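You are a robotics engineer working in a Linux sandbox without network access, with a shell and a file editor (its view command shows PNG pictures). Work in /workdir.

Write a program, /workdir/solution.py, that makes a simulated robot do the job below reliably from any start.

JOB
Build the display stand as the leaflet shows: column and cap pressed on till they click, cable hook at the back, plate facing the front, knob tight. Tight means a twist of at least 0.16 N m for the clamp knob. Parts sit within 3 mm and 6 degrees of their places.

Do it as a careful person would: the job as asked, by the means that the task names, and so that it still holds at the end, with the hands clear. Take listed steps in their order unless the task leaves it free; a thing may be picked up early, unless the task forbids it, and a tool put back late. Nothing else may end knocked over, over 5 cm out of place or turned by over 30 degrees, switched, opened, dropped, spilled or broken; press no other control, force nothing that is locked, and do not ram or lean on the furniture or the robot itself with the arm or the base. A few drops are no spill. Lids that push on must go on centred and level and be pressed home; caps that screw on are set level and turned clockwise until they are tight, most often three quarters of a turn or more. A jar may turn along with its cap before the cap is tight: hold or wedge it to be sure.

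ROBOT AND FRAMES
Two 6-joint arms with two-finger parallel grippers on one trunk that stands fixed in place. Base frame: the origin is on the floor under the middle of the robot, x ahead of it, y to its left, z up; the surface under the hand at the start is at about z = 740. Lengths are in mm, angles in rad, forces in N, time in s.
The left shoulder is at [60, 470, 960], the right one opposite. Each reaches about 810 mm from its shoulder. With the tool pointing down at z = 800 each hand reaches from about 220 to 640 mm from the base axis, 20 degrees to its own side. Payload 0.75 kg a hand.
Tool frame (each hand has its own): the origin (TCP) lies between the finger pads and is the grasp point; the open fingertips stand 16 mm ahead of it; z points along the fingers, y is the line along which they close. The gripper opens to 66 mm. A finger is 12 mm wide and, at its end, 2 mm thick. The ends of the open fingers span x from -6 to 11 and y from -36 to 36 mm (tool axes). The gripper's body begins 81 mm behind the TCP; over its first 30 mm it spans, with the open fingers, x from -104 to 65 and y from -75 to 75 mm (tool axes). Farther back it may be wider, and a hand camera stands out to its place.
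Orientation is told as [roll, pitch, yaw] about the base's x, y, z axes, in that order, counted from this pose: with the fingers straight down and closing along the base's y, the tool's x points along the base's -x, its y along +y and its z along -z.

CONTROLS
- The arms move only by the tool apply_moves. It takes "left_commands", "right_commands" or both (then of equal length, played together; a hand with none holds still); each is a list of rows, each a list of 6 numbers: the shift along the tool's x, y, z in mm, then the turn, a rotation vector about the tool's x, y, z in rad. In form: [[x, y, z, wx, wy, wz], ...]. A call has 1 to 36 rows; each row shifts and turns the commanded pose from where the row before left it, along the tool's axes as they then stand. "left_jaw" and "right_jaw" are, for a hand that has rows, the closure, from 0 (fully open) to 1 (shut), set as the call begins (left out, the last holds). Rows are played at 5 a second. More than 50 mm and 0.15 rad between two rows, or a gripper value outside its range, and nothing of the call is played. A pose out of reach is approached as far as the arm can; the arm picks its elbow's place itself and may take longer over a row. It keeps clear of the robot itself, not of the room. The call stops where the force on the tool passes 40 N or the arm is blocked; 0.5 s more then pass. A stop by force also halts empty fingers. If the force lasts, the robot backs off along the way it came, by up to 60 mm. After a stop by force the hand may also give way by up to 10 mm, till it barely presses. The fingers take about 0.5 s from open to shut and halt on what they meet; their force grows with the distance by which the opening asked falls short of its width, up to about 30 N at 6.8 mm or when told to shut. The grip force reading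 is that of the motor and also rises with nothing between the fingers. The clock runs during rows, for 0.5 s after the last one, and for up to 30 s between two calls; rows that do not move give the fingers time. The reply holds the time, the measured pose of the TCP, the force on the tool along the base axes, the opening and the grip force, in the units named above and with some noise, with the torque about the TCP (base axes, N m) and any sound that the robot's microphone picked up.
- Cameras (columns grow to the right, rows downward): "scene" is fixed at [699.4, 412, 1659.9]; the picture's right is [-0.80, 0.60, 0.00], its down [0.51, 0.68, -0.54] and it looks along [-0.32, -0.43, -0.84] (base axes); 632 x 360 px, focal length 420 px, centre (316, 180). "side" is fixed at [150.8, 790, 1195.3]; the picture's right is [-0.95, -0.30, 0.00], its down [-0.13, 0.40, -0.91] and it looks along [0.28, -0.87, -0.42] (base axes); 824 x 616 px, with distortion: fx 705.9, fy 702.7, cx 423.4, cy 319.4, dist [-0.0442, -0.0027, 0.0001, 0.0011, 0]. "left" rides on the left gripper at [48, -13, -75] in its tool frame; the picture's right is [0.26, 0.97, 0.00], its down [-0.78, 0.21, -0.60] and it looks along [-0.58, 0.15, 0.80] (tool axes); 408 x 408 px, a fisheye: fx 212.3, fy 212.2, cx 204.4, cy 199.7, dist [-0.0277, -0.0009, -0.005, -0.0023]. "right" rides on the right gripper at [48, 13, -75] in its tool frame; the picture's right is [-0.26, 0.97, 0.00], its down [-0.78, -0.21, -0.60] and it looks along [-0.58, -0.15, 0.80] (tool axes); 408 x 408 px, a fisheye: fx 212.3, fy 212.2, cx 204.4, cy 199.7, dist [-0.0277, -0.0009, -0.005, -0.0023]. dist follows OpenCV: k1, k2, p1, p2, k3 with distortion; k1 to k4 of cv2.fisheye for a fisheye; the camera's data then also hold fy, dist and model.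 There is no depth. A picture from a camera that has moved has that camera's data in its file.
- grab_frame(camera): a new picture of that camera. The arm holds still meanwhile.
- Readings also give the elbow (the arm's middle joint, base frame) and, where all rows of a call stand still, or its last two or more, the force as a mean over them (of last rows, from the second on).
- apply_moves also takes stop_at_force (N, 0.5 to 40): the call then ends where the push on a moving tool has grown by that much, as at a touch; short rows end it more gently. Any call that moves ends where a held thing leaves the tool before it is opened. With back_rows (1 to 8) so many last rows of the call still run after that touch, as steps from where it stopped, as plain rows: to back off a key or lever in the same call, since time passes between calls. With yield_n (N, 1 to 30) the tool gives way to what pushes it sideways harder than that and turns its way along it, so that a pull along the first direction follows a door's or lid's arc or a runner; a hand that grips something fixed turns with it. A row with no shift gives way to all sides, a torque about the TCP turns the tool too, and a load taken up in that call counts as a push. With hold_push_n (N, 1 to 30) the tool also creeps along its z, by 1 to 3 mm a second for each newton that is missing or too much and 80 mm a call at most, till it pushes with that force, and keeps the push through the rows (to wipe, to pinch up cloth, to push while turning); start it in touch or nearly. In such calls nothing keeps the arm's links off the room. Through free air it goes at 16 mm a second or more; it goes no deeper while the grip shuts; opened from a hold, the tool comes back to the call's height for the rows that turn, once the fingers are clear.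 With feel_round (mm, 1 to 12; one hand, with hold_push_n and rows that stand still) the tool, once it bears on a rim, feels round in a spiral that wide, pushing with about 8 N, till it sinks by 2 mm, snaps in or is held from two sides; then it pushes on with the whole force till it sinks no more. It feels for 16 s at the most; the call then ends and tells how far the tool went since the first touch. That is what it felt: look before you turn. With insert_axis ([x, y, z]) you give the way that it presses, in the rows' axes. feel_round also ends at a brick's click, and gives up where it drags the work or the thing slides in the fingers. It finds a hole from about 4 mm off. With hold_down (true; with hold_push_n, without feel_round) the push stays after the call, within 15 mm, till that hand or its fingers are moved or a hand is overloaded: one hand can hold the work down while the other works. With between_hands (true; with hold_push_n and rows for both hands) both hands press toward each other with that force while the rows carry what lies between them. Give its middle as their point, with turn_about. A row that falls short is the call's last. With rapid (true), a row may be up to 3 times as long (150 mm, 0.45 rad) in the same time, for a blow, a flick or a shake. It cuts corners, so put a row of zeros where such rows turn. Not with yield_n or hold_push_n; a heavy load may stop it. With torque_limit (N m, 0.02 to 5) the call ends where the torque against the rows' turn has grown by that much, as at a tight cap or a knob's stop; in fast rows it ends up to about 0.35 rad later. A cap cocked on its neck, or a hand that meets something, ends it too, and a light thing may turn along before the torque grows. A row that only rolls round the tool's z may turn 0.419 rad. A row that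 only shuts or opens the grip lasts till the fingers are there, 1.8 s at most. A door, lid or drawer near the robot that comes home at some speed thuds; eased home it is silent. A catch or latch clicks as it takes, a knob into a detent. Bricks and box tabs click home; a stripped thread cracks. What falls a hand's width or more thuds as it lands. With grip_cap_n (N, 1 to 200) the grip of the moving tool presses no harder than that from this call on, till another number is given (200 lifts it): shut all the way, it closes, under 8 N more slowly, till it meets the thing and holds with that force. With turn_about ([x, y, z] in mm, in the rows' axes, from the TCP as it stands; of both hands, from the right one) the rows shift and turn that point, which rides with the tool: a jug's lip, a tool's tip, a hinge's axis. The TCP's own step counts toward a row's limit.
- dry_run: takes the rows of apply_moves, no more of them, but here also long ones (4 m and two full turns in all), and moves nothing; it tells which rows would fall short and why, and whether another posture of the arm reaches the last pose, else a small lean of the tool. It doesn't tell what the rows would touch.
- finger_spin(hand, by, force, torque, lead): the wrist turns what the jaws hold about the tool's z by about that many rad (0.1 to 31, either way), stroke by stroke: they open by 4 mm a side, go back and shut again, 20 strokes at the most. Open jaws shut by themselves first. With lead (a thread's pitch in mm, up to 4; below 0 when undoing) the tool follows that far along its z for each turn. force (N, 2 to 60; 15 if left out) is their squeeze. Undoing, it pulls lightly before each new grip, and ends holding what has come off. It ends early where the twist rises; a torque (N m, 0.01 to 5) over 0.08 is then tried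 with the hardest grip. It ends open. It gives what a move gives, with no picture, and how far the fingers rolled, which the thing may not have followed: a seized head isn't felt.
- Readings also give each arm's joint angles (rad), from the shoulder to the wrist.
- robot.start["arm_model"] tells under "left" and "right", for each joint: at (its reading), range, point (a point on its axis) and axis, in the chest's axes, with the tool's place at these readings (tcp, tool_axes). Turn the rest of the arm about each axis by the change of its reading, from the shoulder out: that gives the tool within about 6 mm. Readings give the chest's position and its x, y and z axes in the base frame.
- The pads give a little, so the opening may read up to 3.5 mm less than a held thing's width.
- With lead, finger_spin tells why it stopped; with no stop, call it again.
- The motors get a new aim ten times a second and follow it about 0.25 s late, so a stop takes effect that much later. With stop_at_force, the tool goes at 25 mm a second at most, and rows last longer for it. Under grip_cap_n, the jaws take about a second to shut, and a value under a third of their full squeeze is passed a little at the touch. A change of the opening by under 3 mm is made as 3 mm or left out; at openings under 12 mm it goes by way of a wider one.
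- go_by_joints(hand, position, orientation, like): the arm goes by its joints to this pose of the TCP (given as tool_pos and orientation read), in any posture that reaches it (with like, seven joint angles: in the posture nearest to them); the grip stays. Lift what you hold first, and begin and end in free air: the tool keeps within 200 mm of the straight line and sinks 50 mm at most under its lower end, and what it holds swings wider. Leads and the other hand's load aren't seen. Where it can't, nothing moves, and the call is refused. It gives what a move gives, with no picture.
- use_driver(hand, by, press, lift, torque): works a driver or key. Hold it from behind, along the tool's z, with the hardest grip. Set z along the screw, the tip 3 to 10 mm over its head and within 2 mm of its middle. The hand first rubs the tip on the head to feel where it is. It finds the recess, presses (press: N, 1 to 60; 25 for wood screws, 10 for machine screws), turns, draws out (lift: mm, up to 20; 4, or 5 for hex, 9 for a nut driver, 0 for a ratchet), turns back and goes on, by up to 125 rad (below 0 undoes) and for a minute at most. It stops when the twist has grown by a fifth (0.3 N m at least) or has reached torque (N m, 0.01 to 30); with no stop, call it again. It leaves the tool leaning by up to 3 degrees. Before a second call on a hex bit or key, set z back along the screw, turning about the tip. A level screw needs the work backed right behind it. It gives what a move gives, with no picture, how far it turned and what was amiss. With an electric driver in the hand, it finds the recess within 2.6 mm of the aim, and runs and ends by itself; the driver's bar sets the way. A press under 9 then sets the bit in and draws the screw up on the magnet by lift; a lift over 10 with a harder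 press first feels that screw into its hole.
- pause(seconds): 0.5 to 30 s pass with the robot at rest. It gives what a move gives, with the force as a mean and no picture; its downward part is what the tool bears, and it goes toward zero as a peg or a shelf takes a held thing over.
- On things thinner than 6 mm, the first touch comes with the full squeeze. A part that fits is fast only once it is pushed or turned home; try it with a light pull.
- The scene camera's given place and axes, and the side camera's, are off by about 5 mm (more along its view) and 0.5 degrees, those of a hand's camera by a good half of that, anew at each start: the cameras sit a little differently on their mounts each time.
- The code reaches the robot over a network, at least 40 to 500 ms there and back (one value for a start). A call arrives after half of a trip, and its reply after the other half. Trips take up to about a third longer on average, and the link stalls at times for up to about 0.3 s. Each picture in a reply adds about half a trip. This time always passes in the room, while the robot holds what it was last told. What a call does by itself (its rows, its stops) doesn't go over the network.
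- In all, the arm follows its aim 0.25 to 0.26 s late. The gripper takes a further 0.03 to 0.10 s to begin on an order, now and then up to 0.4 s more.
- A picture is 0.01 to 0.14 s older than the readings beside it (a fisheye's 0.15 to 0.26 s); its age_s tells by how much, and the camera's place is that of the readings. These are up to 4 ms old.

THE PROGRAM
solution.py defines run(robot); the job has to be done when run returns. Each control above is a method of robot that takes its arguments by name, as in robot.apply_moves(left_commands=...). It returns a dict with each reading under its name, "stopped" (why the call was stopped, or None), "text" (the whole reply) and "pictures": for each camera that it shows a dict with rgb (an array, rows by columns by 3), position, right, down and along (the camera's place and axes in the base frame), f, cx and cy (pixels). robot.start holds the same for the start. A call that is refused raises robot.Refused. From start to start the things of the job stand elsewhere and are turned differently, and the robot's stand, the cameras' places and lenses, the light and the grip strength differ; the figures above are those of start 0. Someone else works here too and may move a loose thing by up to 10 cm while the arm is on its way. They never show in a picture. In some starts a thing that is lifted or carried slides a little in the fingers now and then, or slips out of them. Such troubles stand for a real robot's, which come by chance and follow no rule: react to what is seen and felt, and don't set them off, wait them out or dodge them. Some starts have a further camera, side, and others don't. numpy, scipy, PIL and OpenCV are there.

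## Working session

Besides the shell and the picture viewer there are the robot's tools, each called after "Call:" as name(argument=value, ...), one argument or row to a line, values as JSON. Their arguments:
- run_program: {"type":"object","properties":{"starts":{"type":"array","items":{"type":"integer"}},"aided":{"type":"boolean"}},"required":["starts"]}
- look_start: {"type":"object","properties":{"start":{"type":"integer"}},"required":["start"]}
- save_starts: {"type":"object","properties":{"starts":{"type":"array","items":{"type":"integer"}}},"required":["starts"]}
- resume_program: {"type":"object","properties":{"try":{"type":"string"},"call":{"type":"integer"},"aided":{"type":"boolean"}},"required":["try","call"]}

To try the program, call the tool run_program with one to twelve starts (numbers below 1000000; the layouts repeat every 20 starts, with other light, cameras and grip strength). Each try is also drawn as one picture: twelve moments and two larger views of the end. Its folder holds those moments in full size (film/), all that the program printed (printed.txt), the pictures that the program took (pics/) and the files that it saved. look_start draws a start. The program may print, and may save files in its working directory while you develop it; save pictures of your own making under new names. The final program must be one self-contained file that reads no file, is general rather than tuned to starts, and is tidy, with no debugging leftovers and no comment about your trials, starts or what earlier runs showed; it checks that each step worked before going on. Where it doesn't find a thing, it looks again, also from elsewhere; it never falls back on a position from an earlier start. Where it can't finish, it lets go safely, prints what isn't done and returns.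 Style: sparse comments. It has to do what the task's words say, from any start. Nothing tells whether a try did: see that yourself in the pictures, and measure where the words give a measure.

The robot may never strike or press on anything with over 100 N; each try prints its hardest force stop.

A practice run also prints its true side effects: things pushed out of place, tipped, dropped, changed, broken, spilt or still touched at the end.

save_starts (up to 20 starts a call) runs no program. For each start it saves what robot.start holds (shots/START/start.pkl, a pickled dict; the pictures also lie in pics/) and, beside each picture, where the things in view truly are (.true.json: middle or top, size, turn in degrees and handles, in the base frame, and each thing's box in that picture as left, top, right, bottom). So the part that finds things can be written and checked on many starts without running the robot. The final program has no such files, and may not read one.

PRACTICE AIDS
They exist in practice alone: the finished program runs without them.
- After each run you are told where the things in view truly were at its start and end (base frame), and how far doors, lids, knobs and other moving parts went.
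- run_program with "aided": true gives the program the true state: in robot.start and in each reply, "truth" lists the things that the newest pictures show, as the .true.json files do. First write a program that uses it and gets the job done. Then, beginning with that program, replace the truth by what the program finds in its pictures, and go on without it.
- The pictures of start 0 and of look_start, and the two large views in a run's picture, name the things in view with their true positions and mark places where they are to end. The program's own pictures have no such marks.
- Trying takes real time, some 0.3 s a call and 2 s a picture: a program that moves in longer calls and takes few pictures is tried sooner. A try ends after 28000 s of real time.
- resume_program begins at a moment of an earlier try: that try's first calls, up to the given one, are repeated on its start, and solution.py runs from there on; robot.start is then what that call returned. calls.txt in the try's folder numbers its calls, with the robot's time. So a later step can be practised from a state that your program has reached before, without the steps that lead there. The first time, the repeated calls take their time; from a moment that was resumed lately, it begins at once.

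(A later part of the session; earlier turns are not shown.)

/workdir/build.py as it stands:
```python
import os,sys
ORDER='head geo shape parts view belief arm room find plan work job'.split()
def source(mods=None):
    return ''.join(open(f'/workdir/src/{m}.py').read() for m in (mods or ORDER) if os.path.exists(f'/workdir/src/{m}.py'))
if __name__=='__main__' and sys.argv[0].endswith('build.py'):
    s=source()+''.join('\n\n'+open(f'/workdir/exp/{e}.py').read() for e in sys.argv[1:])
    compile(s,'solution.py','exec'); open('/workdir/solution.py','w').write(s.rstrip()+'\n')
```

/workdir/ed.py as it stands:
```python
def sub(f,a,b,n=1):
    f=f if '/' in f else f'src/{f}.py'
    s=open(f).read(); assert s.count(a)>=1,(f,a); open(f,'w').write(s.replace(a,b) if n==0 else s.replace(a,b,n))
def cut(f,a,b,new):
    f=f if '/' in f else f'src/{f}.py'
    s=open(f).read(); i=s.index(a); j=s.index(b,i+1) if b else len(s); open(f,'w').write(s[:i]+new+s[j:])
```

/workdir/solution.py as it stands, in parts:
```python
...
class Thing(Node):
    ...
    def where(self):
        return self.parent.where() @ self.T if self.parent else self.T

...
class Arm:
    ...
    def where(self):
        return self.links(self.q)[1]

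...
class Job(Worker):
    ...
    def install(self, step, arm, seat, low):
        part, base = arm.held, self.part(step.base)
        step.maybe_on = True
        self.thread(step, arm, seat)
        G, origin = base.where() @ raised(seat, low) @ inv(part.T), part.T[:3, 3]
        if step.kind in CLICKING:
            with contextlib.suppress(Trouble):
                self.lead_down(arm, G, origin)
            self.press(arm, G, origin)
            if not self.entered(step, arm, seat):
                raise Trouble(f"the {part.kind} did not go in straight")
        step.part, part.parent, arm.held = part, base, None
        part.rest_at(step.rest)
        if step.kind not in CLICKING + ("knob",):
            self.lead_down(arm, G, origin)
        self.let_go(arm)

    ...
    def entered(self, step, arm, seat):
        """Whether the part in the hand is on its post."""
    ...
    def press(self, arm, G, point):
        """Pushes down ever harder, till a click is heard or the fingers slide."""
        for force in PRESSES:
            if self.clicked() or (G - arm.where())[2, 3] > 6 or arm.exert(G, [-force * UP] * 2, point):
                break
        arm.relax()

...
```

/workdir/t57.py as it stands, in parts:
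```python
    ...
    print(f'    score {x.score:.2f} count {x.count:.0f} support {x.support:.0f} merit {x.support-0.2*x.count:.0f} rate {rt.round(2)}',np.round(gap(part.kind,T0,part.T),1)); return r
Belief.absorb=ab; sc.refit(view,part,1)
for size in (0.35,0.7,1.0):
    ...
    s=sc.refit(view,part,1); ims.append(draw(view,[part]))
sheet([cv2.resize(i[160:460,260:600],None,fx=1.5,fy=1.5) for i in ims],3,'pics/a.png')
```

```bash
cd /workdir; sed -i 's/sc.refit(view,part,1)/sc.refit(view,part)/g' t57.py; python3 t57.py 105/ck_0081_column.pkl | head -42 | cut -c1-100; sed -i 's/sheet(\[cv2.resize(i\[160:460,260:600\],None,fx=1.5,fy=1.5) for i in ims\],3/sheet([i[60:660,160:660] for i in ims],3/' t57.py;  python3 t57.py 105/ck_0081_column.pkl >/dev/null; grep -v -E " learn |anchor" runs/032_start105/printed.txt | grep -A28 "^\[81\]     refit" | cut -c1-150
```

```text
    score 0.54 count 175 support 97 merit 62 rate [0.3  0.79 0.6 ] [0. 0.]
    score 0.54 count 175 support 97 merit 62 rate [0.3  0.79 0.6 ] [0.1 0. ]
    score 0.49 count 182 support 92 merit 55 rate [0.33 0.82 0.6 ] [15.2  1.1]
    score 0.52 count 185 support 97 merit 60 rate [0.33 0.82 0.6 ] [19.2  0.2]
    score 0.51 count 185 support 97 merit 59 rate [0.33 0.81 0.6 ] [18.5  0.3]
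    score 0.47 count 158 support 75 merit 43 rate [0.25 0.69 0.  ] [32.2 79.6]
    score 0.23 count 259 support 61 merit 10 rate [0.13 0.97 0.44] [88.1 36.2]
    score 0.31 count 152 support 48 merit 17 rate [0.28 0.83 0.  ] [35.6 51.1]
    score 0.55 count 176 support 98 merit 63 rate [0.31 0.79 0.6 ] [0.5 0.2]
    score 0.55 count 175 support 97 merit 62 rate [0.3  0.79 0.6 ] [0.1 0. ]
    score 0.55 count 175 support 98 merit 63 rate [0.31 0.78 0.6 ] [1.1 0.3]
    score 0.55 count 176 support 98 merit 63 rate [0.31 0.79 0.6 ] [0.6 0.2]
    score 0.55 count 175 support 97 merit 62 rate [0.3  0.79 0.6 ] [0.1 0. ]
    score 0.55 count 175 support 98 merit 63 rate [0.31 0.78 0.6 ] [1.  0.3]
    score 0.44 count 190 support 86 merit 48 rate [0.29 0.77 0.6 ] [21.2  1.2]
    score 0.52 count 185 support 97 merit 60 rate [0.33 0.82 0.6 ] [19.   0.3]
    score 0.52 count 185 support 97 merit 60 rate [0.33 0.82 0.6 ] [19.1  0.3]
    score 0.55 count 176 support 98 merit 63 rate [0.31 0.79 0.6 ] [0.5 0.2]
    score 0.55 count 175 support 97 merit 62 rate [0.3  0.79 0.6 ] [0.1 0. ]
    score 0.55 count 175 support 98 merit 63 rate [0.31 0.78 0.6 ] [1.1 0.3]

    score 0.58 count 186 support 110 merit 73 rate [0.28 0.76 0.6 ] [4.3 1.6]
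    score 0.54 count 175 support 97 merit 62 rate [0.31 0.79 0.6 ] [0.4 0. ]
    score 0.50 count 183 support 92 merit 56 rate [0.32 0.82 0.6 ] [15.3  0.9]
    score 0.50 count 184 support 94 merit 57 rate [0.32 0.82 0.6 ] [15.6  0.7]
    score 0.50 count 186 support 95 merit 58 rate [0.33 0.81 0.6 ] [17.6  0.4]
    score 0.35 count 169 support 60 merit 26 rate [0.26 0.71 0.  ] [26.4 79.4]
    score 0.12 count 189 support 24 merit -14 rate [0.07 0.97 0.33] [112.   40.1]
    score 0.27 count 199 support 55 merit 16 rate [0.27 0.71 0.44] [45.  13.6]
    score 0.65 count 185 support 121 merit 84 rate [0.32 0.79 0.6 ] [3.5 1.8]
    score 0.65 count 184 support 122 merit 85 rate [0.32 0.79 0.6 ] [3.4 1.9]
    score 0.65 count 184 support 122 merit 85 rate [0.32 0.79 0.6 ] [3.3 2. ]
    score 0.54 count 177 support 98 merit 62 rate [0.31 0.79 0.6 ] [0.5 0.2]
    score 0.55 count 175 support 97 merit 62 rate [0.3  0.79 0.6 ] [0.1 0. ]
    score 0.55 count 175 support 97 merit 62 rate [0.31 0.78 0.6 ] [0.7 0.2]
    score 0.44 count 200 support 88 merit 48 rate [0.27 0.73 0.6 ] [18.5  1.8]
    score 0.52 count 182 support 96 merit 60 rate [0.32 0.81 0.6 ] [17.8  0.4]
    score 0.52 count 183 support 96 merit 60 rate [0.32 0.81 0.6 ] [17.9  0.3]
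    score 0.66 count 184 support 124 merit 87 rate [0.31 0.78 0.6 ] [3.6 1.8]
    score 0.66 count 184 support 124 merit 87 rate [0.31 0.78 0.6 ] [3.5 1.8]
    score 0.66 count 184 support 123 merit 86 rate [0.31 0.78 0.6 ] [3.5 1.9]

[81]     refit column 0.55 moved [0.7 -0.1 0.2 -0.1 -0.1 -0.0]
[81]   picked width 35.5 off [0.2 -0.0 2.4 -0.0 -0.0 0.0]
[81] == column real 590 sim 171
[81]   put (422.5,-66.0,762.0 y67.5 t0.0)
[83]     refit column 0.62 moved [7.1 -0.1 0.9 0.0 -2.2 -0.1]
[84]     settle 1.4 in 0 calls [2.6 0.4 -0.3 0.1 0.8 -0.5]
[87]     grip 50 -> 49.5
[87]     withdraw left
[88] == column real 655 sim 190
[88]   reach right column at (424.1,-66.6,762.0 y67.4 t0.0) tilt 7 q [ 0.84  0.62  1.04 -0.02  1.36 -0.31] true[425.0, -65.0, 905.0] y-22 t3 mine[424.
[91]     refit column 0.51 moved [-0.2 0.7 -0.0 -0.0 -0.0 0.8]
[93]     refit column 0.58 moved [-0.3 0.3 0.0 0.0 -0.0 -0.4]
[93]     settle 2.0 in 0 calls [1.4 -1.2 1.4 0.1 0.5 -0.2]
[94]     settle 0.9 in 0 calls [0.8 0.1 -0.7 0.0 0.0 0.1]
[95]     grip 0 -> 35.5
[97]     refit column 0.66 moved [-0.6 0.5 0.1 0.2 -0.0 0.0]
[97]   picked width 35.5 off [-1.4 0.1 0.7 -0.3 -0.4 0.0]
[97] == column real 708 sim 209
[97]   install column right low 0 entry 42 tilt 7
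[99]     refit column 0.66 moved [-0.2 -0.4 -0.0 -0.1 -0.0 -0.1]
[99]     refit foot 0.88 moved [0.3 0.2 0.1 0.0 -0.0 -0.1]
[99]      on seat [-0.1 -2.4 57.2 -0.4 0.2 0.1]
[102]     settle 1.5 in 3 calls [2.4 1.3 1.2 0.3 -0.3 0.2]
[104]     refit column 0.68 moved [-2.2 -0.2 -0.0 -0.1 0.7 -0.1]
[104]      on seat [-0.1 0.3 32.2 -0.1 0.4 -0.5]
[106]     exert 10 d [0.7 1.3 1.4] F [0.1, 0.7, 9.6]
[107]     exert 15 d [0.7 1.3 1.2] F [0.5, 0.7, 17.1]
[108]    >> heard: snap
[108]     exert 19 d [-0.5  0.  -0.5] F [-0.8, -1.4, 24.9]
```

View /workdir/pics/a.png

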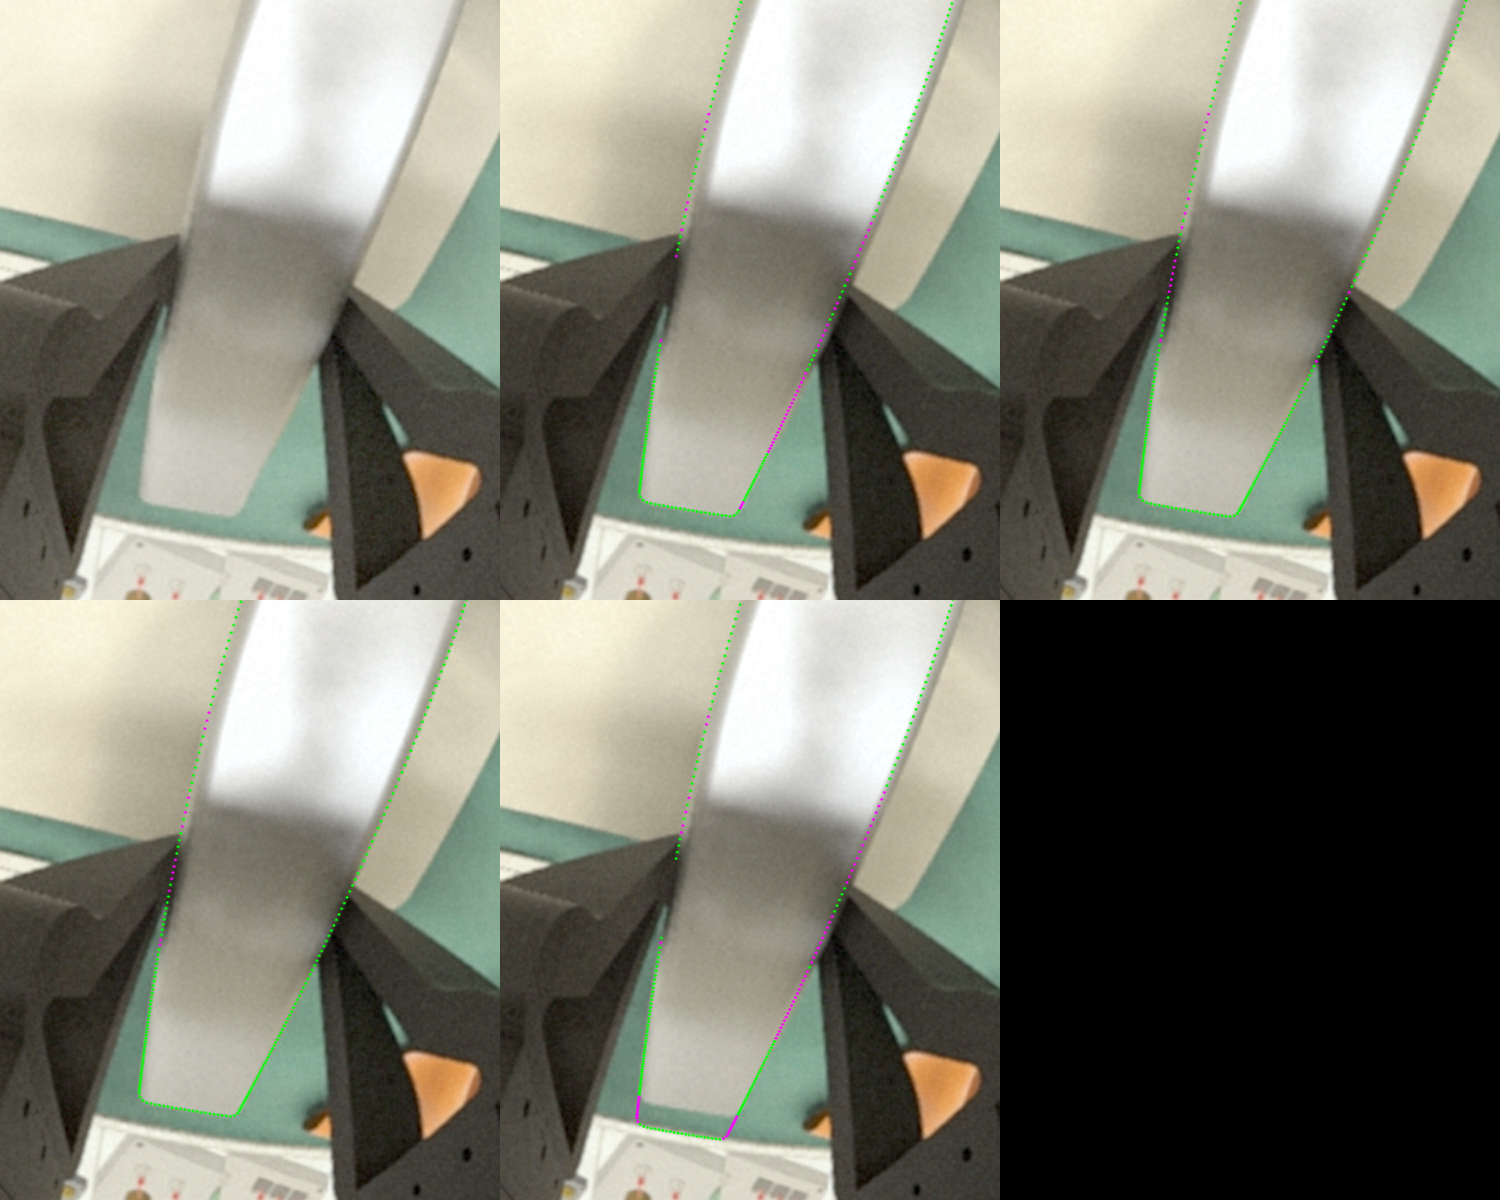

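```bash
cd /workdir; cat > e1.py <<'E'
from ed import *
sub('job','''            self.press(arm, G, origin)
            if not self.entered(step, arm, seat):''','''            self.press(arm, G, origin)
            # Fingers that have slid down may hold the stand itself, and must not be drawn back shut.
            if (G - arm.where())[2, 3] < 4 and not self.entered(step, arm, seat):''')
E
python3 e1.py; python3 unused.py; python3 build.py; awk 'length>120' solution.py; python3 build.py util ck dbg; ROUTE=1 timeout 500 python3 t13.py 19 | tail -5
```

```text
unused true_things
unused local overlay w
unused local overlay c
unused local overlay J
unused arg _refit s
unused arg _refit view
unused arg _cf m
unused arg _call m
unused arg _call s
unused arg _call control
unused arg _anch m
unused arg _anch s
unused arg _anch view
unused arg _surv r
unused arg _surv m
unused arg _rec s
unused arg floor X
unused arg measure spread
unused arg measure fresh
unused var LOG
unused var SNAP
unused persistent_id
unused persistent_load
undefined set()
19 DRAG:r90dir-23t22 colu:lt45e1.3>0.3t45e0.8l0 RAKE:lt43e0.8 [-55.  23.   0.] boot:lt45e0.9>0.6t45e0.7l78 clip:lt37e1.2 PUT clip:rt38e1.5>0.3t38e1.3l59 spac:lt45e1.0>0.5t45e0.6l30 spac:lt48e1.1>0.5t52e0.9l0 arm:rt15e1.8>0.0t15e0.9l0 wash:rt4e0.9>0.0t1e0.8l0 plat:rt11e1.0>0.0t9e1.0l0 cap:rt37e0.7>0.2t38e1.3l0 knob:rt8e1.4>0.0t1e0.9l0 (13s)
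peak MB 184.25
```

Call:
run_program(
  starts=[122,124,126,127,130,131,132,135,136,138,139,134],
  aided=true,
)

```text
start 122: the program ran to its end; ended at 957 s after 426 calls; force stops 0; side effects: none; picture: runs/033_start122/film.png
truly, at the start (base frame, mm): display stand foot middle [445.0, -140.0, 776.0], turned -90.0 degrees; column boot middle [535.0, 30.0, 758.0], turned -90.0 degrees; cable clip middle [283.0, -87.0, 752.0], turned 151.0 degrees; height spacer middle [391.0, 251.0, 757.0], turned -73.0 degrees; height spacer middle [293.0, 194.0, 762.0], turned 73.0 degrees; stand arm middle [383.0, -372.0, 787.0], turned 167.0 degrees; swivel washer middle [535.0, -425.0, 758.0], turned -90.0 degrees; mounting plate middle [512.0, -330.0, 799.0], turned -90.0 degrees; stand column middle [551.0, 108.0, 766.0], turned -6.0 degrees; clamp knob middle [455.0, -425.0, 756.0], turned -90.0 degrees; column cap middle [388.0, 56.0, 757.0], turned 100.0 degrees; cream parts board middle [445.0, -140.0, 774.0], turned -90.0 degrees; display stand leaflet middle [715.0, -140.0, 873.0], turned -90.0 degrees
truly, at the end (base frame, mm): display stand foot middle [444.0, -110.0, 776.0], turned -71.0 degrees; column boot middle [497.0, -93.0, 772.0], turned -71.0 degrees; cable clip middle [510.0, -87.0, 789.0], turned -70.0 degrees; height spacer middle [497.0, -92.0, 813.0], turned 20.0 degrees; height spacer middle [497.0, -92.0, 848.0], turned -161.0 degrees; stand arm middle [468.0, -102.0, 905.0], turned -71.0 degrees; swivel washer middle [430.0, -115.0, 902.0], turned 47.0 degrees; mounting plate middle [413.0, -122.0, 916.0], turned -69.0 degrees; stand column middle [496.0, -92.0, 862.0], turned 109.0 degrees; clamp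 knob middle [428.0, -116.0, 939.0], turned -30.0 degrees; column cap middle [496.0, -92.0, 963.0], turned 109.0 degrees; cream parts board middle [445.0, -140.0, 774.0], turned -90.0 degrees; orange cloth middle [654.0, 327.0, 766.0], its own corners [[540.0, 369.0, 741.0], [680.0, 343.0, 741.0], [796.0, 249.0, 741.0], [598.0, 368.0, 800.0]], 19% lying open
 -0.] side [ 0.8  1.   1.  -0.1 -1.  -1. ] bias [ -2. -21. -13.   2.   4.  -1.] lag [ 6. 16.  9.  3.  2.  3.]
[401]     settle 0.2 in 1 calls [-0.1 -0.2 0.1 -0.0 -0.0 -0.0]
[402]     grip 0 -> 30.0
[403]     roll 4.50 to 2.09 twist 0.08 w 29.6 None
[404]     grip 40 -> 39.6
[405]     roll -4.49 to -2.38 twist -0.03 w 39.6 None
[405]     settle 0.3 in 0 calls [-0.3 -0.1 -0.1 -0.0 -0.1 1.1]
[406]     grip 0 -> 29.2
[407]     roll 4.50 to 2.10 twist 0.1 w 28.9 None
[408]     grip 40 -> 39.6
[409]     roll -4.50 to -2.38 twist -0.04 w 39.6 None
[410]         learn r short [-0. -0.  4.  0. -5. -3.] side [ 0.8 -0.3  1.  -1.  -1.  -1. ] bias [ -2. -21. -12.   2.   4.  -2.] lag [ 6. 16.  9.  3.  2.  3.]
[410]     settle 0.6 in 1 calls [-0.1 -0.2 -1.1 -0.0 -0.0 0.2]
[411]     grip 0 -> 30.3
[412]    >> stopped in row 17 (right hand): the torque grew by the amount asked; the commanded pose is now the measured one
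[412]     roll 4.50 to -0.41 twist -0.29 w 30.3 stopped in row 17 (right hand): the torque grew by the amount asked; the commanded pose is now the measured one
[414]     roll 0.05 to -0.39 twist 0.2 w 30.3 None
[415]     roll 0.03 to -0.37 twist 0.35 w 30.3 None
[415]     twist_home True -0.37 twist 0.35
[417]     grip 44 -> 44.4
[417]     withdraw right
[418] == knob real 3536 sim 931
[420]         learn r short [ 0.  4.  4.  5.  1. -5.] side [-1. -1.  1.  1. -1. -1.] bias [ -1. -18.  -8.   5.   4.  -5.] lag [ 6. 16.  9.  3.  2.  3.]
[421]     refit foot 0.87 moved [-0.5 -0.2 -0.1 0.0 -0.1 0.0]
[421]     seen on post knob 1.00 (70.2,-0.1,65.4 y0.0 t0.4) true[428.0, -116.0, 939.0] y-120 t2 mine[ 424. -119.  939.]
[422]         learn r short [ 2.  5. -4. -1. -2.  6.] side [ 1. -1.  1. -1. -1. -1.] bias [  0. -14. -11.   5.   3.  -2.] lag [ 6. 16.  9.  3.  2.  3.]
[423]     refit foot 0.87 moved [0.3 0.0 -0.1 0.0 -0.0 0.1]
[423]     seen on post plate 0.00 (70.0,0.1,39.5 y9.4 t3.0) true[413.0, -122.0, 916.0] y-159 t3 mine[ 408. -128.  916.]
[424]         learn r short [ 1.  8. -2. -9. -3.  6.] side [ 1. -1.  1. -1. -1.  1.] bias [  1.  -7. -13.  -0.   1.   1.] lag [ 6. 16.  9.  3.  2.  4.]
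[425]     refit foot 0.81 moved [-0.2 -0.1 0.0 -0.0 0.0 0.1]
[425]     seen on post plate 1.00 (70.1,-0.1,40.4 y1.8 t2.0) true[413.0, -122.0, 916.0] y-159 t3 mine[ 408. -126.  917.]
The knob is on.
[426]         learn r short [-4.  9. -4.  1.  5. -4.] side [-1.  -1.   1.   1.   1.   0.6] bias [ -2.   1. -16.   0.   5.   1.] lag [ 6. 16.  9.  3.  2.  4.]
[426] end real 3606

start 124: the program ran to its end; ended at 980 s after 428 calls; force stops 0; side effects: none; picture: runs/033_start124/film.png
truly, at the start (base frame, mm): display stand foot middle [395.0, -11.0, 776.0], turned -174.0 degrees; column boot middle [549.0, 146.0, 758.0], turned 123.0 degrees; cable clip middle [439.0, 130.0, 755.0], turned -90.0 degrees; height spacer middle [429.0, 288.0, 764.0], turned 43.0 degrees; height spacer middle [308.0, 221.0, 765.0], turned -76.0 degrees; stand arm middle [333.0, -314.0, 787.0], turned 67.0 degrees; swivel washer middle [535.0, -325.0, 758.0], turned -90.0 degrees; mounting plate middle [512.0, -230.0, 799.0], turned -90.0 degrees; stand column middle [540.0, 230.0, 848.0], turned -90.0 degrees; clamp knob middle [455.0, -325.0, 756.0], turned -90.0 degrees; column cap middle [345.0, 130.0, 757.0], turned -90.0 degrees; cream parts board middle [445.0, -40.0, 774.0], turned -90.0 degrees; display stand leaflet middle [715.0, -38.0, 873.0], turned -90.0 degrees
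truly, at the end (base frame, mm): display stand foot middle [364.0, -37.0, 776.0], turned 164.0 degrees; column boot middle [348.0, -90.0, 772.0], turned 75.0 degrees; cable clip middle [346.0, -103.0, 789.0], turned 166.0 degrees; height spacer middle [349.0, -90.0, 848.0], turned -105.0 degrees; height spacer middle [349.0, -90.0, 813.0], turned -16.0 degrees; stand arm middle [356.0, -61.0, 905.0], turned 165.0 degrees; swivel washer middle [367.0, -22.0, 902.0], turned -40.0 degrees; mounting plate middle [371.0, -4.0, 916.0], turned 166.0 degrees; stand column middle [349.0, -90.0, 862.0], turned 165.0 degrees; clamp knob middle [367.0, -20.0, 939.0], turned -153.0 degrees; column cap middle [349.0, -90.0, 963.0], turned 165.0 degrees; cream parts board middle [445.0, -40.0, 774.0], turned -90.0 degrees
[407] == knob real 3364 sim 922
[408]         learn l short [-2.  4.  3.  6. -9. -2.] side [ 1.  1.  1. -1. -1. -1.] bias [-1. -6.  2.  0.  1. -2.] lag [ 4. 11.  7.  4.  2.  4.]
[409]     refit foot 0.78 moved [0.2 -0.2 -0.1 -0.0 0.0 0.0]
[409]     seen on post knob 1.00 (70.2,0.1,66.8 y-0.0 t0.4) true[367.0, -20.0, 940.0] y-133 t2 mine[365. -20. 939.]
[410]         learn l short [  5.  19. -17. -13.  13.   6.] side [-1. -1.  1.  1.  1. -1.] bias [  4.  10. -12.  -8.  10.   1.] lag [ 4. 10.  7.  4.  2.  4.]
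[411]         learn r short [ -4. -11.  -8.  -2.  -1.  -4.] side [ 1.   1.  -1.  -0.3 -1.  -1. ] bias [ -1. -17. -12.   2.  -1.  -1.] lag [ 6. 12.  5.  4.  2.  4.]
[412]     refit foot 0.87 moved [-0.1 0.1 0.0 -0.1 -0.0 -0.0]
[413]         learn r short [ 4. -2.  4. -2. -1.  7.] side [-1.  1. -1. -1.  1. -1.] bias [  3. -19.  -9.   0.  -1.  -1.] lag [ 6. 12.  5.  4.  2.  4.]
[414]     refit foot 0.90 moved [0.3 -0.1 0.0 0.0 -0.0 -0.0]
[415]         learn r short [ 0. -6.  8.  2. -1.  5.] side [ 1.   1.  -1.  -0.3  1.   1. ] bias [  3. -23.  -3.   0.  -2.   2.] lag [ 6. 12.  5.  4.  2.  4.]
[415]     settle 1.4 in 0 calls [1.3 -0.3 1.0 -0.1 0.1 -0.2]
[416]     grip 0 -> 29.7
[417]    >> stopped in row 15 (right hand): the torque grew by the amount asked; the commanded pose is now the measured one
[417]     roll 4.50 to -0.56 twist -0.17 w 29.4 stopped in row 15 (right hand): the torque grew by the amount asked; the commanded pose is now the measured one
[419]     roll 0.05 to -0.54 twist 0.36 w 29.0 None
[419]     twist_home True -0.54 twist 0.36
[421]     grip 43 -> 43.0
[421]     withdraw right
[422] == knob real 3501 sim 958
[424]         learn r short [-2.  5. -9.  1.  0. -2.] side [-1. -1.  1.  1. -1.  1.] bias [  1. -18. -11.   1.  -2.   0.] lag [ 6. 12.  5.  4.  2.  4.]
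[425]     refit foot 0.77 moved [-0.2 -0.0 0.1 0.0 0.1 0.1]
[425]     seen on post knob 1.00 (70.0,0.1,66.9 y0.0 t0.1) true[367.0, -20.0, 939.0] y-243 t2 mine[365. -20. 940.]
[426]         learn r short [ 1. -1. -4. -3.  1. -3.] side [ 0.   1.  -1.  -0.8 -1.   1. ] bias [  1. -19. -14.   1.  -1.  -1.] lag [ 6. 12.  5.  4.  2.  4.]
[427]     refit foot 0.81 moved [0.0 -0.1 -0.1 0.0 -0.0 -0.0]
[427]     seen on post plate 1.00 (70.2,0.0,39.5 y1.4 t1.4) true[371.0, -4.0, 916.0] y76 t3 mine[369.  -3. 916.]
The knob is on.
[428]         learn r short [-5. 15.  7. -1. -0. -1.] side [-1. -1.  1.  1.  1. -1.] bias [-4. -7. -8.  0. -1. -2.] lag [ 6. 11.  5.  4.  2.  4.]
[428] end real 3552

start 126: the program ran to its end; ended at 1001 s after 416 calls; force stops 0; side effects: none; picture: runs/033_start126/film.png
truly, at the start (base frame, mm): display stand foot middle [396.0, -38.0, 776.0], turned -19.0 degrees; column boot middle [535.0, 130.0, 758.0], turned -90.0 degrees; cable clip middle [451.0, 174.0, 755.0], turned -164.0 degrees; height spacer middle [360.0, 217.0, 765.0], turned -84.0 degrees; height spacer middle [337.0, 291.0, 763.0], turned -18.0 degrees; stand arm middle [330.0, -333.0, 787.0], turned -152.0 degrees; swivel washer middle [535.0, -325.0, 758.0], turned -90.0 degrees; mounting plate middle [512.0, -230.0, 799.0], turned -90.0 degrees; stand column middle [540.0, 230.0, 848.0], turned -90.0 degrees; clamp knob middle [460.0, -316.0, 756.0], turned -23.0 degrees; column cap middle [355.0, 128.0, 757.0], turned -63.0 degrees; cream parts board middle [445.0, -40.0, 774.0], turned -90.0 degrees; display stand leaflet middle [717.0, -106.0, 873.0], turned -90.0 degrees
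truly, at the end (base frame, mm): display stand foot middle [396.0, -38.0, 776.0], turned -19.0 degrees; column boot middle [414.0, 14.0, 772.0], turned -109.0 degrees; cable clip middle [419.0, 28.0, 789.0], turned -19.0 degrees; height spacer middle [415.0, 15.0, 848.0], turned -19.0 degrees; height spacer middle [415.0, 15.0, 813.0], turned -109.0 degrees; stand arm middle [404.0, -14.0, 905.0], turned -19.0 degrees; swivel washer middle [391.0, -52.0, 902.0], turned 145.0 degrees; mounting plate middle [384.0, -69.0, 916.0], turned -22.0 degrees; stand column middle [414.0, 14.0, 862.0], turned -109.0 degrees; clamp knob middle [391.0, -54.0, 939.0], turned 2.0 degrees; column cap middle [414.0, 14.0, 963.0], turned -19.0 degrees; cream parts board middle [445.0, -40.0, 774.0], turned -90.0 degrees
5] == knob real 3477 sim 950
[396]         learn r short [-2. -2.  4. -4.  1.  2.] side [ 1. -1.  1. -1. -1.  1.] bias [ -3. -24.  -4.  -2.  -0.  -0.] lag [ 6. 14. 10.  3.  2.  4.]
[397]     refit foot 0.89 moved [-0.2 -0.1 -0.0 0.0 -0.0 -0.0]
[397]     seen on post knob 1.00 (70.2,0.1,65.5 y0.0 t0.1) true[391.0, -54.0, 939.0] y34 t2 mine[392. -54. 938.]
[398]         learn r short [ 1. -1.  0.  5. -2. -6.] side [-1.  1. -1.  1. -1. -1.] bias [ -2. -24.  -4.   0.  -1.  -4.] lag [ 6. 14. 10.  3.  2.  4.]
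[399]     refit foot 0.89 moved [-0.1 0.1 0.1 0.0 0.0 0.0]
[400]         learn r short [ 1.  1. -0. -1. -5.  1.] side [ 1.   1.  -1.   0.4  1.  -0.6] bias [ -1. -24.  -4.   0.  -4.  -4.] lag [ 6. 14. 10.  3.  2.  4.]
[401]     refit foot 0.91 moved [0.3 -0.1 0.1 -0.0 -0.0 -0.0]
[402]         learn r short [ 1. -3.  7.  3. -1.  1.] side [ 1.   1.  -1.  -0.9  1.   1. ] bias [ -0. -26.   1.   0.  -5.  -3.] lag [ 6. 14. 10.  3.  2.  4.]
[403]         learn r short [ 1. -4.  1.  0. -1. -0.] side [ 1. -1.  1. -0. -1.  1.] bias [  0. -28.   2.   0.  -5.  -4.] lag [ 6. 15. 10.  3.  2.  4.]
[403]     settle 1.1 in 1 calls [0.4 0.5 1.8 -0.1 0.1 0.1]
[404]     grip 0 -> 29.1
[405]    >> stopped in row 18 (right hand): the torque grew by the amount asked; the commanded pose is now the measured one
[405]     roll 4.50 to -0.28 twist -0.09 w 28.8 stopped in row 18 (right hand): the torque grew by the amount asked; the commanded pose is now the measured one
[407]     roll 0.05 to -0.27 twist 0.67 w 28.8 None
[407]     twist_home True -0.27 twist 0.67
[409]     grip 43 -> 42.8
[409]     withdraw right
[410] == knob real 3603 sim 983
[412]         learn r short [ 1.  8. -7. -3.  5. 10.] side [ 1. -1.  1. -1. -1.  1.] bias [  1. -21.  -4.  -2.  -2.   2.] lag [ 6. 15. 10.  3.  2.  4.]
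[413]     refit foot 0.89 moved [-0.2 0.2 -0.1 -0.0 -0.0 -0.1]
[413]     seen on post knob 1.00 (70.1,-0.0,65.4 y-0.0 t0.3) true[391.0, -54.0, 939.0] y-88 t2 mine[392. -54. 938.]
[414]         learn r short [ -6.  10.  -5.   9.   3. -13.] side [-1. -1.  1.  1.  1. -1.] bias [ -3. -14.  -8.   2.   0.  -4.] lag [ 6. 14. 10.  3.  2.  4.]
[415]     refit foot 0.86 moved [-0.3 0.2 -0.0 0.0 -0.0 -0.2]
[415]     seen on post plate 1.00 (70.1,0.0,40.5 y-2.8 t1.8) true[384.0, -69.0, 916.0] y-112 t3 mine[385. -70. 917.]
The knob is on.
[416]         learn r short [ 1. 11. -4. -0. -1.  8.] side [-1. -1.  1. -1.  1.  1.] bias [ -2.  -5. -12.   2.  -0.   1.] lag [ 6. 14. 10.  3.  2.  4.]
[416] end real 3647

start 127: the program ran to its end; ended at 1064 s after 474 calls; force stops 0; side effects: none; picture: runs/033_start127/film.png
truly, at the start (base frame, mm): display stand foot middle [495.0, -140.0, 776.0], turned -90.0 degrees; column boot middle [585.0, 30.0, 758.0], turned -90.0 degrees; cable clip middle [476.0, 51.0, 755.0], turned -166.0 degrees; height spacer middle [331.0, 172.0, 763.0], turned 121.0 degrees; height spacer middle [473.0, 207.0, 761.0], turned 9.0 degrees; stand arm middle [378.0, -379.0, 787.0], turned 103.0 degrees; swivel washer middle [585.0, -425.0, 758.0], turned -90.0 degrees; mounting plate middle [562.0, -330.0, 799.0], turned -90.0 degrees; stand column middle [590.0, 130.0, 848.0], turned -90.0 degrees; clamp knob middle [517.0, -413.0, 756.0], turned -179.0 degrees; column cap middle [402.0, 14.0, 757.0], turned 25.0 degrees; cream parts board middle [495.0, -140.0, 774.0], turned -90.0 degrees; display stand leaflet middle [764.0, -149.0, 873.0], turned -88.0 degrees
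truly, at the end (base frame, mm): display stand foot middle [453.0, -95.0, 776.0], turned -63.0 degrees; column boot middle [502.0, -70.0, 772.0], turned -63.0 degrees; cable clip middle [514.0, -64.0, 789.0], turned -63.0 degrees; height spacer middle [502.0, -70.0, 813.0], turned -153.0 degrees; height spacer middle [502.0, -70.0, 848.0], turned -153.0 degrees; stand arm middle [475.0, -83.0, 905.0], turned -63.0 degrees; swivel washer middle [439.0, -101.0, 902.0], turned -127.0 degrees; mounting plate middle [423.0, -109.0, 916.0], turned -65.0 degrees; stand column middle [502.0, -70.0, 862.0], turned -153.0 degrees; clamp knob middle [437.0, -102.0, 939.0], turned -140.0 degrees; column cap middle [502.0, -70.0, 963.0], turned 27.0 degrees; cream parts board middle [495.0, -140.0, 774.0], turned -90.0 degrees
4.49 to -2.38 twist -0.04 w 40.0 None
[448]         learn r short [-2.  1. -3.  2. -3. -3.] side [-1.  -0.2  1.   1.  -1.  -1. ] bias [ 10. -25.   6.  -3. -11.   0.] lag [ 4. 15. 10.  3.  2.  4.]
[449]         learn r short [ 1. -4.  8.  1. -3.  0.] side [-1.  1. -1. -0.  1. -1.] bias [ 10. -27.   9.  -3. -11.   0.] lag [ 4. 14. 10.  3.  2.  4.]
[449]     settle 1.3 in 2 calls [1.2 -0.4 -0.5 -0.3 -0.1 0.1]
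[450]     grip 0 -> 29.2
[451]     roll 4.50 to 2.10 twist 0.04 w 28.8 None
[452]     grip 40 -> 39.6
[453]     roll -4.50 to -2.38 twist -0.04 w 39.6 None
[454]         learn r short [-1.  2. -5.  3.  6. -5.] side [-1. -1.  1.  1. -1. -1.] bias [  9. -26.   7.  -2. -10.  -0.] lag [ 4. 14.  9.  3.  2.  4.]
[454]     settle 0.5 in 1 calls [0.1 -0.3 0.7 0.0 0.2 0.2]
[455]     grip 0 -> 30.8
[456]     roll 4.50 to 2.09 twist 0.11 w 30.8 None
[457]     grip 40 -> 40.8
[458]     roll -4.49 to -2.38 twist -0.07 w 40.8 None
[458]     settle 1.0 in 0 calls [0.3 -0.9 -0.8 0.1 0.4 1.1]
[459]     grip 0 -> 30.4
[460]    >> stopped in row 17 (right hand): the torque grew by the amount asked; the commanded pose is now the measured one
[460]     roll 4.50 to -0.43 twist -0.37 w 28.8 stopped in row 17 (right hand): the torque grew by the amount asked; the commanded pose is now the measured one
[462]     roll 0.05 to -0.41 twist -0.03 w 28.8 None
[463]     roll 0.03 to -0.38 twist 0.24 w 28.8 None
[464]     roll 0.03 to -0.36 twist 0.33 w 28.8 None
[465]     roll 0.03 to -0.33 twist 0.36 w 28.8 None
[465]     twist_home True -0.33 twist 0.36
[467]     grip 43 -> 42.4
[467]     withdraw right
[468] == knob real 3761 sim 1046
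[470]         learn r short [-10.   6. -17.  -0.  10.   4.] side [ 1. -1.  1. -1. -1.  1.] bias [ -1. -21.  -8.  -3.  -3.   2.] lag [ 4. 14.  9.  3.  2.  4.]
[471]     refit foot 0.92 moved [0.2 -0.4 -0.1 0.0 -0.0 0.0]
[471]     seen on post knob 1.00 (70.1,-0.1,65.4 y-0.0 t0.4) true[437.0, -102.0, 939.0] y-230 t2 mine[438. -98. 939.]
[472]         learn r short [ 2.  5.  2. -2. -2.  1.] side [ 1. -1.  1. -1. -1.  1.] bias [  1. -16.  -7.  -4.  -4.   3.] lag [ 4. 14.  9.  3.  2.  4.]
[473]     refit foot 0.89 moved [-0.4 0.1 -0.0 -0.0 -0.0 -0.1]
[473]     seen on post plate 1.00 (70.1,-0.2,40.4 y-1.2 t2.0) true[423.0, -109.0, 916.0] y-155 t3 mine[ 422. -106.  917.]
The knob is on.
[474]         learn r short [-4. 18. -5.  7.  7. -7.] side [-1. -1.  1.  1.  1. -1.] bias [ -3.  -1. -11.   0.   1.  -1.] lag [ 4. 14.  9.  3.  2.  4.]
[474] end real 3798

start 130: the program ran to its end; ended at 1091 s after 466 calls; force stops 0; side effects: none; picture: runs/033_start130/film.png
truly, at the start (base frame, mm): display stand foot middle [495.0, -90.0, 776.0], turned -90.0 degrees; column boot middle [517.0, 183.0, 758.0], turned 82.0 degrees; cable clip middle [489.0, 80.0, 755.0], turned -90.0 degrees; height spacer middle [438.0, 165.0, 765.0], turned 161.0 degrees; height spacer middle [394.0, 307.0, 757.0], turned -18.0 degrees; stand arm middle [436.0, -452.0, 779.0], turned 90.0 degrees; swivel washer middle [585.0, -375.0, 758.0], turned -90.0 degrees; mounting plate middle [562.0, -280.0, 799.0], turned -90.0 degrees; stand column middle [590.0, 180.0, 848.0], turned -90.0 degrees; clamp knob middle [505.0, -375.0, 756.0], turned -90.0 degrees; column cap middle [375.0, 87.0, 757.0], turned -80.0 degrees; cream parts board middle [495.0, -90.0, 774.0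], turned -90.0 degrees
truly, at the end (base frame, mm): display stand foot middle [441.0, -67.0, 776.0], turned -69.0 degrees; column boot middle [494.0, -47.0, 772.0], turned 111.0 degrees; cable clip middle [506.0, -42.0, 789.0], turned -69.0 degrees; height spacer middle [493.0, -47.0, 813.0], turned -159.0 degrees; height spacer middle [493.0, -47.0, 848.0], turned 21.0 degrees; stand arm middle [465.0, -58.0, 905.0], turned -69.0 degrees; swivel washer middle [427.0, -72.0, 902.0], turned -86.0 degrees; mounting plate middle [411.0, -80.0, 916.0], turned -67.0 degrees; stand column middle [493.0, -47.0, 862.0], turned -159.0 degrees; clamp knob middle [426.0, -73.0, 939.0], turned -70.0 degrees; column cap middle [493.0, -47.0, 963.0], turned -69.0 degrees; cream parts board middle [495.0, -90.0, 774.0], turned -90.0 degrees
     settle 1.5 in 3 calls [1.0 -0.9 0.7 0.5 0.5 -0.7]
[439]     grip 0 -> 31.0
[440]     roll 4.50 to 2.08 twist 0.08 w 31.0 None
[441]     grip 40 -> 40.0
[442]     roll -4.48 to -2.38 twist -0.01 w 40.0 None
[443]         learn r short [ 1. -4.  4. -3. -4.  2.] side [ 1.  1. -1. -1.  1. -1.] bias [-1. -7.  4.  1.  5.  3.] lag [ 4. 15.  5.  3.  2.  4.]
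[443]     settle 0.4 in 1 calls [0.0 0.2 0.6 -0.0 -0.3 -0.1]
[444]     grip 0 -> 29.3
[445]     roll 4.50 to 2.08 twist 0.08 w 28.8 None
[446]     grip 40 -> 39.8
[447]     roll -4.48 to -2.37 twist 0.01 w 39.8 None
[448]         learn r short [ 0.  1. -3. -1. -1.  3.] side [ 0.9  0.1  1.   0.1 -1.  -1. ] bias [-1. -7.  3.  1.  5.  3.] lag [ 4. 15.  5.  3.  2.  4.]
[448]     settle 0.8 in 1 calls [-0.6 0.5 0.2 -0.1 -0.2 -0.2]
[449]     grip 0 -> 29.7
[450]     roll 4.50 to 2.09 twist 0.07 w 29.2 None
[451]     grip 40 -> 40.1
[452]     roll -4.49 to -2.38 twist -0.01 w 40.1 None
[453]         learn r short [-0. -2.  2. -2. -5.  1.] side [-1.   1.   0.8  1.  -1.  -1. ] bias [-1. -8.  3.  1.  4.  3.] lag [ 4. 15.  5.  3.  2.  4.]
[453]     settle 0.8 in 1 calls [-0.8 -0.1 0.3 -0.1 -0.3 -0.1]
[454]     grip 0 -> 30.8
[455]    >> stopped in row 17 (right hand): the torque grew by the amount asked; the commanded pose is now the measured one
[455]     roll 4.50 to -0.36 twist -0.2 w 30.8 stopped in row 17 (right hand): the torque grew by the amount asked; the commanded pose is now the measured one
[457]     roll 0.05 to -0.34 twist 0.36 w 30.8 None
[457]     twist_home True -0.34 twist 0.36
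[459]     grip 45 -> 44.8
[459]     withdraw right
[460] == knob real 3964 sim 1072
[462]         learn r short [  2. -10. -13.  -0.  -2.   1.] side [-1.  -1.   1.   1.  -1.   0.5] bias [  1. -17.  -9.   0.   3.   3.] lag [ 4. 15.  5.  3.  2.  4.]
[463]     refit foot 0.77 moved [-0.1 -0.1 -0.1 0.0 -0.1 -0.0]
[463]     seen on post knob 1.00 (70.1,-0.0,65.4 y0.0 t0.6) true[426.0, -73.0, 939.0] y-160 t2 mine[427. -73. 939.]
[464]         learn r short [ 1.  0.  2.  0. -1. -1.] side [-1. -1.  1.  1. -1. -1.] bias [  2. -17.  -7.   1.   2.   2.] lag [ 4. 15.  5.  3.  2.  4.]
[465]     refit foot 0.79 moved [0.3 -0.2 -0.1 -0.0 -0.0 0.0]
[465]     seen on post plate 1.00 (69.9,0.5,40.2 y1.8 t2.0) true[411.0, -80.0, 916.0] y-157 t3 mine[411. -80. 916.]
The knob is on.
[466]         learn r short [ 0. 16.  1.  1. -1.  2.] side [-1. -1.  1. -1.  1.  1.] bias [ 2. -3. -6.  1.  1.  4.] lag [ 4. 15.  5.  3.  2.  4.]
[466] end real 4015

start 131: the program ran to its end; ended at 1024 s after 473 calls; force stops 0; side effects: none; picture: runs/033_start131/film.png
truly, at the start (base frame, mm): display stand foot middle [445.0, -40.0, 776.0], turned -90.0 degrees; column boot middle [527.0, 109.0, 758.0], turned 94.0 degrees; cable clip middle [439.0, 130.0, 755.0], turned -90.0 degrees; height spacer middle [350.0, 329.0, 757.0], turned 80.0 degrees; height spacer middle [326.0, 235.0, 765.0], turned 110.0 degrees; stand arm middle [305.0, -334.0, 787.0], turned -5.0 degrees; swivel washer middle [535.0, -325.0, 758.0], turned -90.0 degrees; mounting plate middle [515.0, -246.0, 798.0], turned -105.0 degrees; stand column middle [540.0, 230.0, 848.0], turned -90.0 degrees; clamp knob middle [455.0, -325.0, 756.0], turned -90.0 degrees; column cap middle [339.0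, 163.0, 757.0], turned 81.0 degrees; cream parts board middle [445.0, -40.0, 774.0], turned -90.0 degrees
truly, at the end (base frame, mm): display stand foot middle [353.0, -38.0, 775.0], turned -91.0 degrees; column boot middle [409.0, -38.0, 772.0], turned 90.0 degrees; cable clip middle [422.0, -39.0, 789.0], turned -89.0 degrees; height spacer middle [408.0, -39.0, 813.0], turned 91.0 degrees; height spacer middle [407.0, -39.0, 848.0], turned 1.0 degrees; stand arm middle [376.0, -38.0, 905.0], turned -90.0 degrees; swivel washer middle [336.0, -37.0, 900.0], turned -62.0 degrees; mounting plate middle [317.0, -37.0, 915.0], turned -92.0 degrees; stand column middle [407.0, -38.0, 862.0], turned 180.0 degrees; clamp knob middle [334.0, -38.0, 938.0], turned -46.0 degrees; column cap middle [405.0, -38.0, 963.0], turned 90.0 degrees; cream parts board middle [445.0, -40.0, 774.0], turned -90.0 degrees
  3.] side [ 1.  1. -1. -1.  1. -1.] bias [  3. -18.  -9.  -0.  -5.   3.] lag [ 7. 13.  9.  3.  2.  4.]
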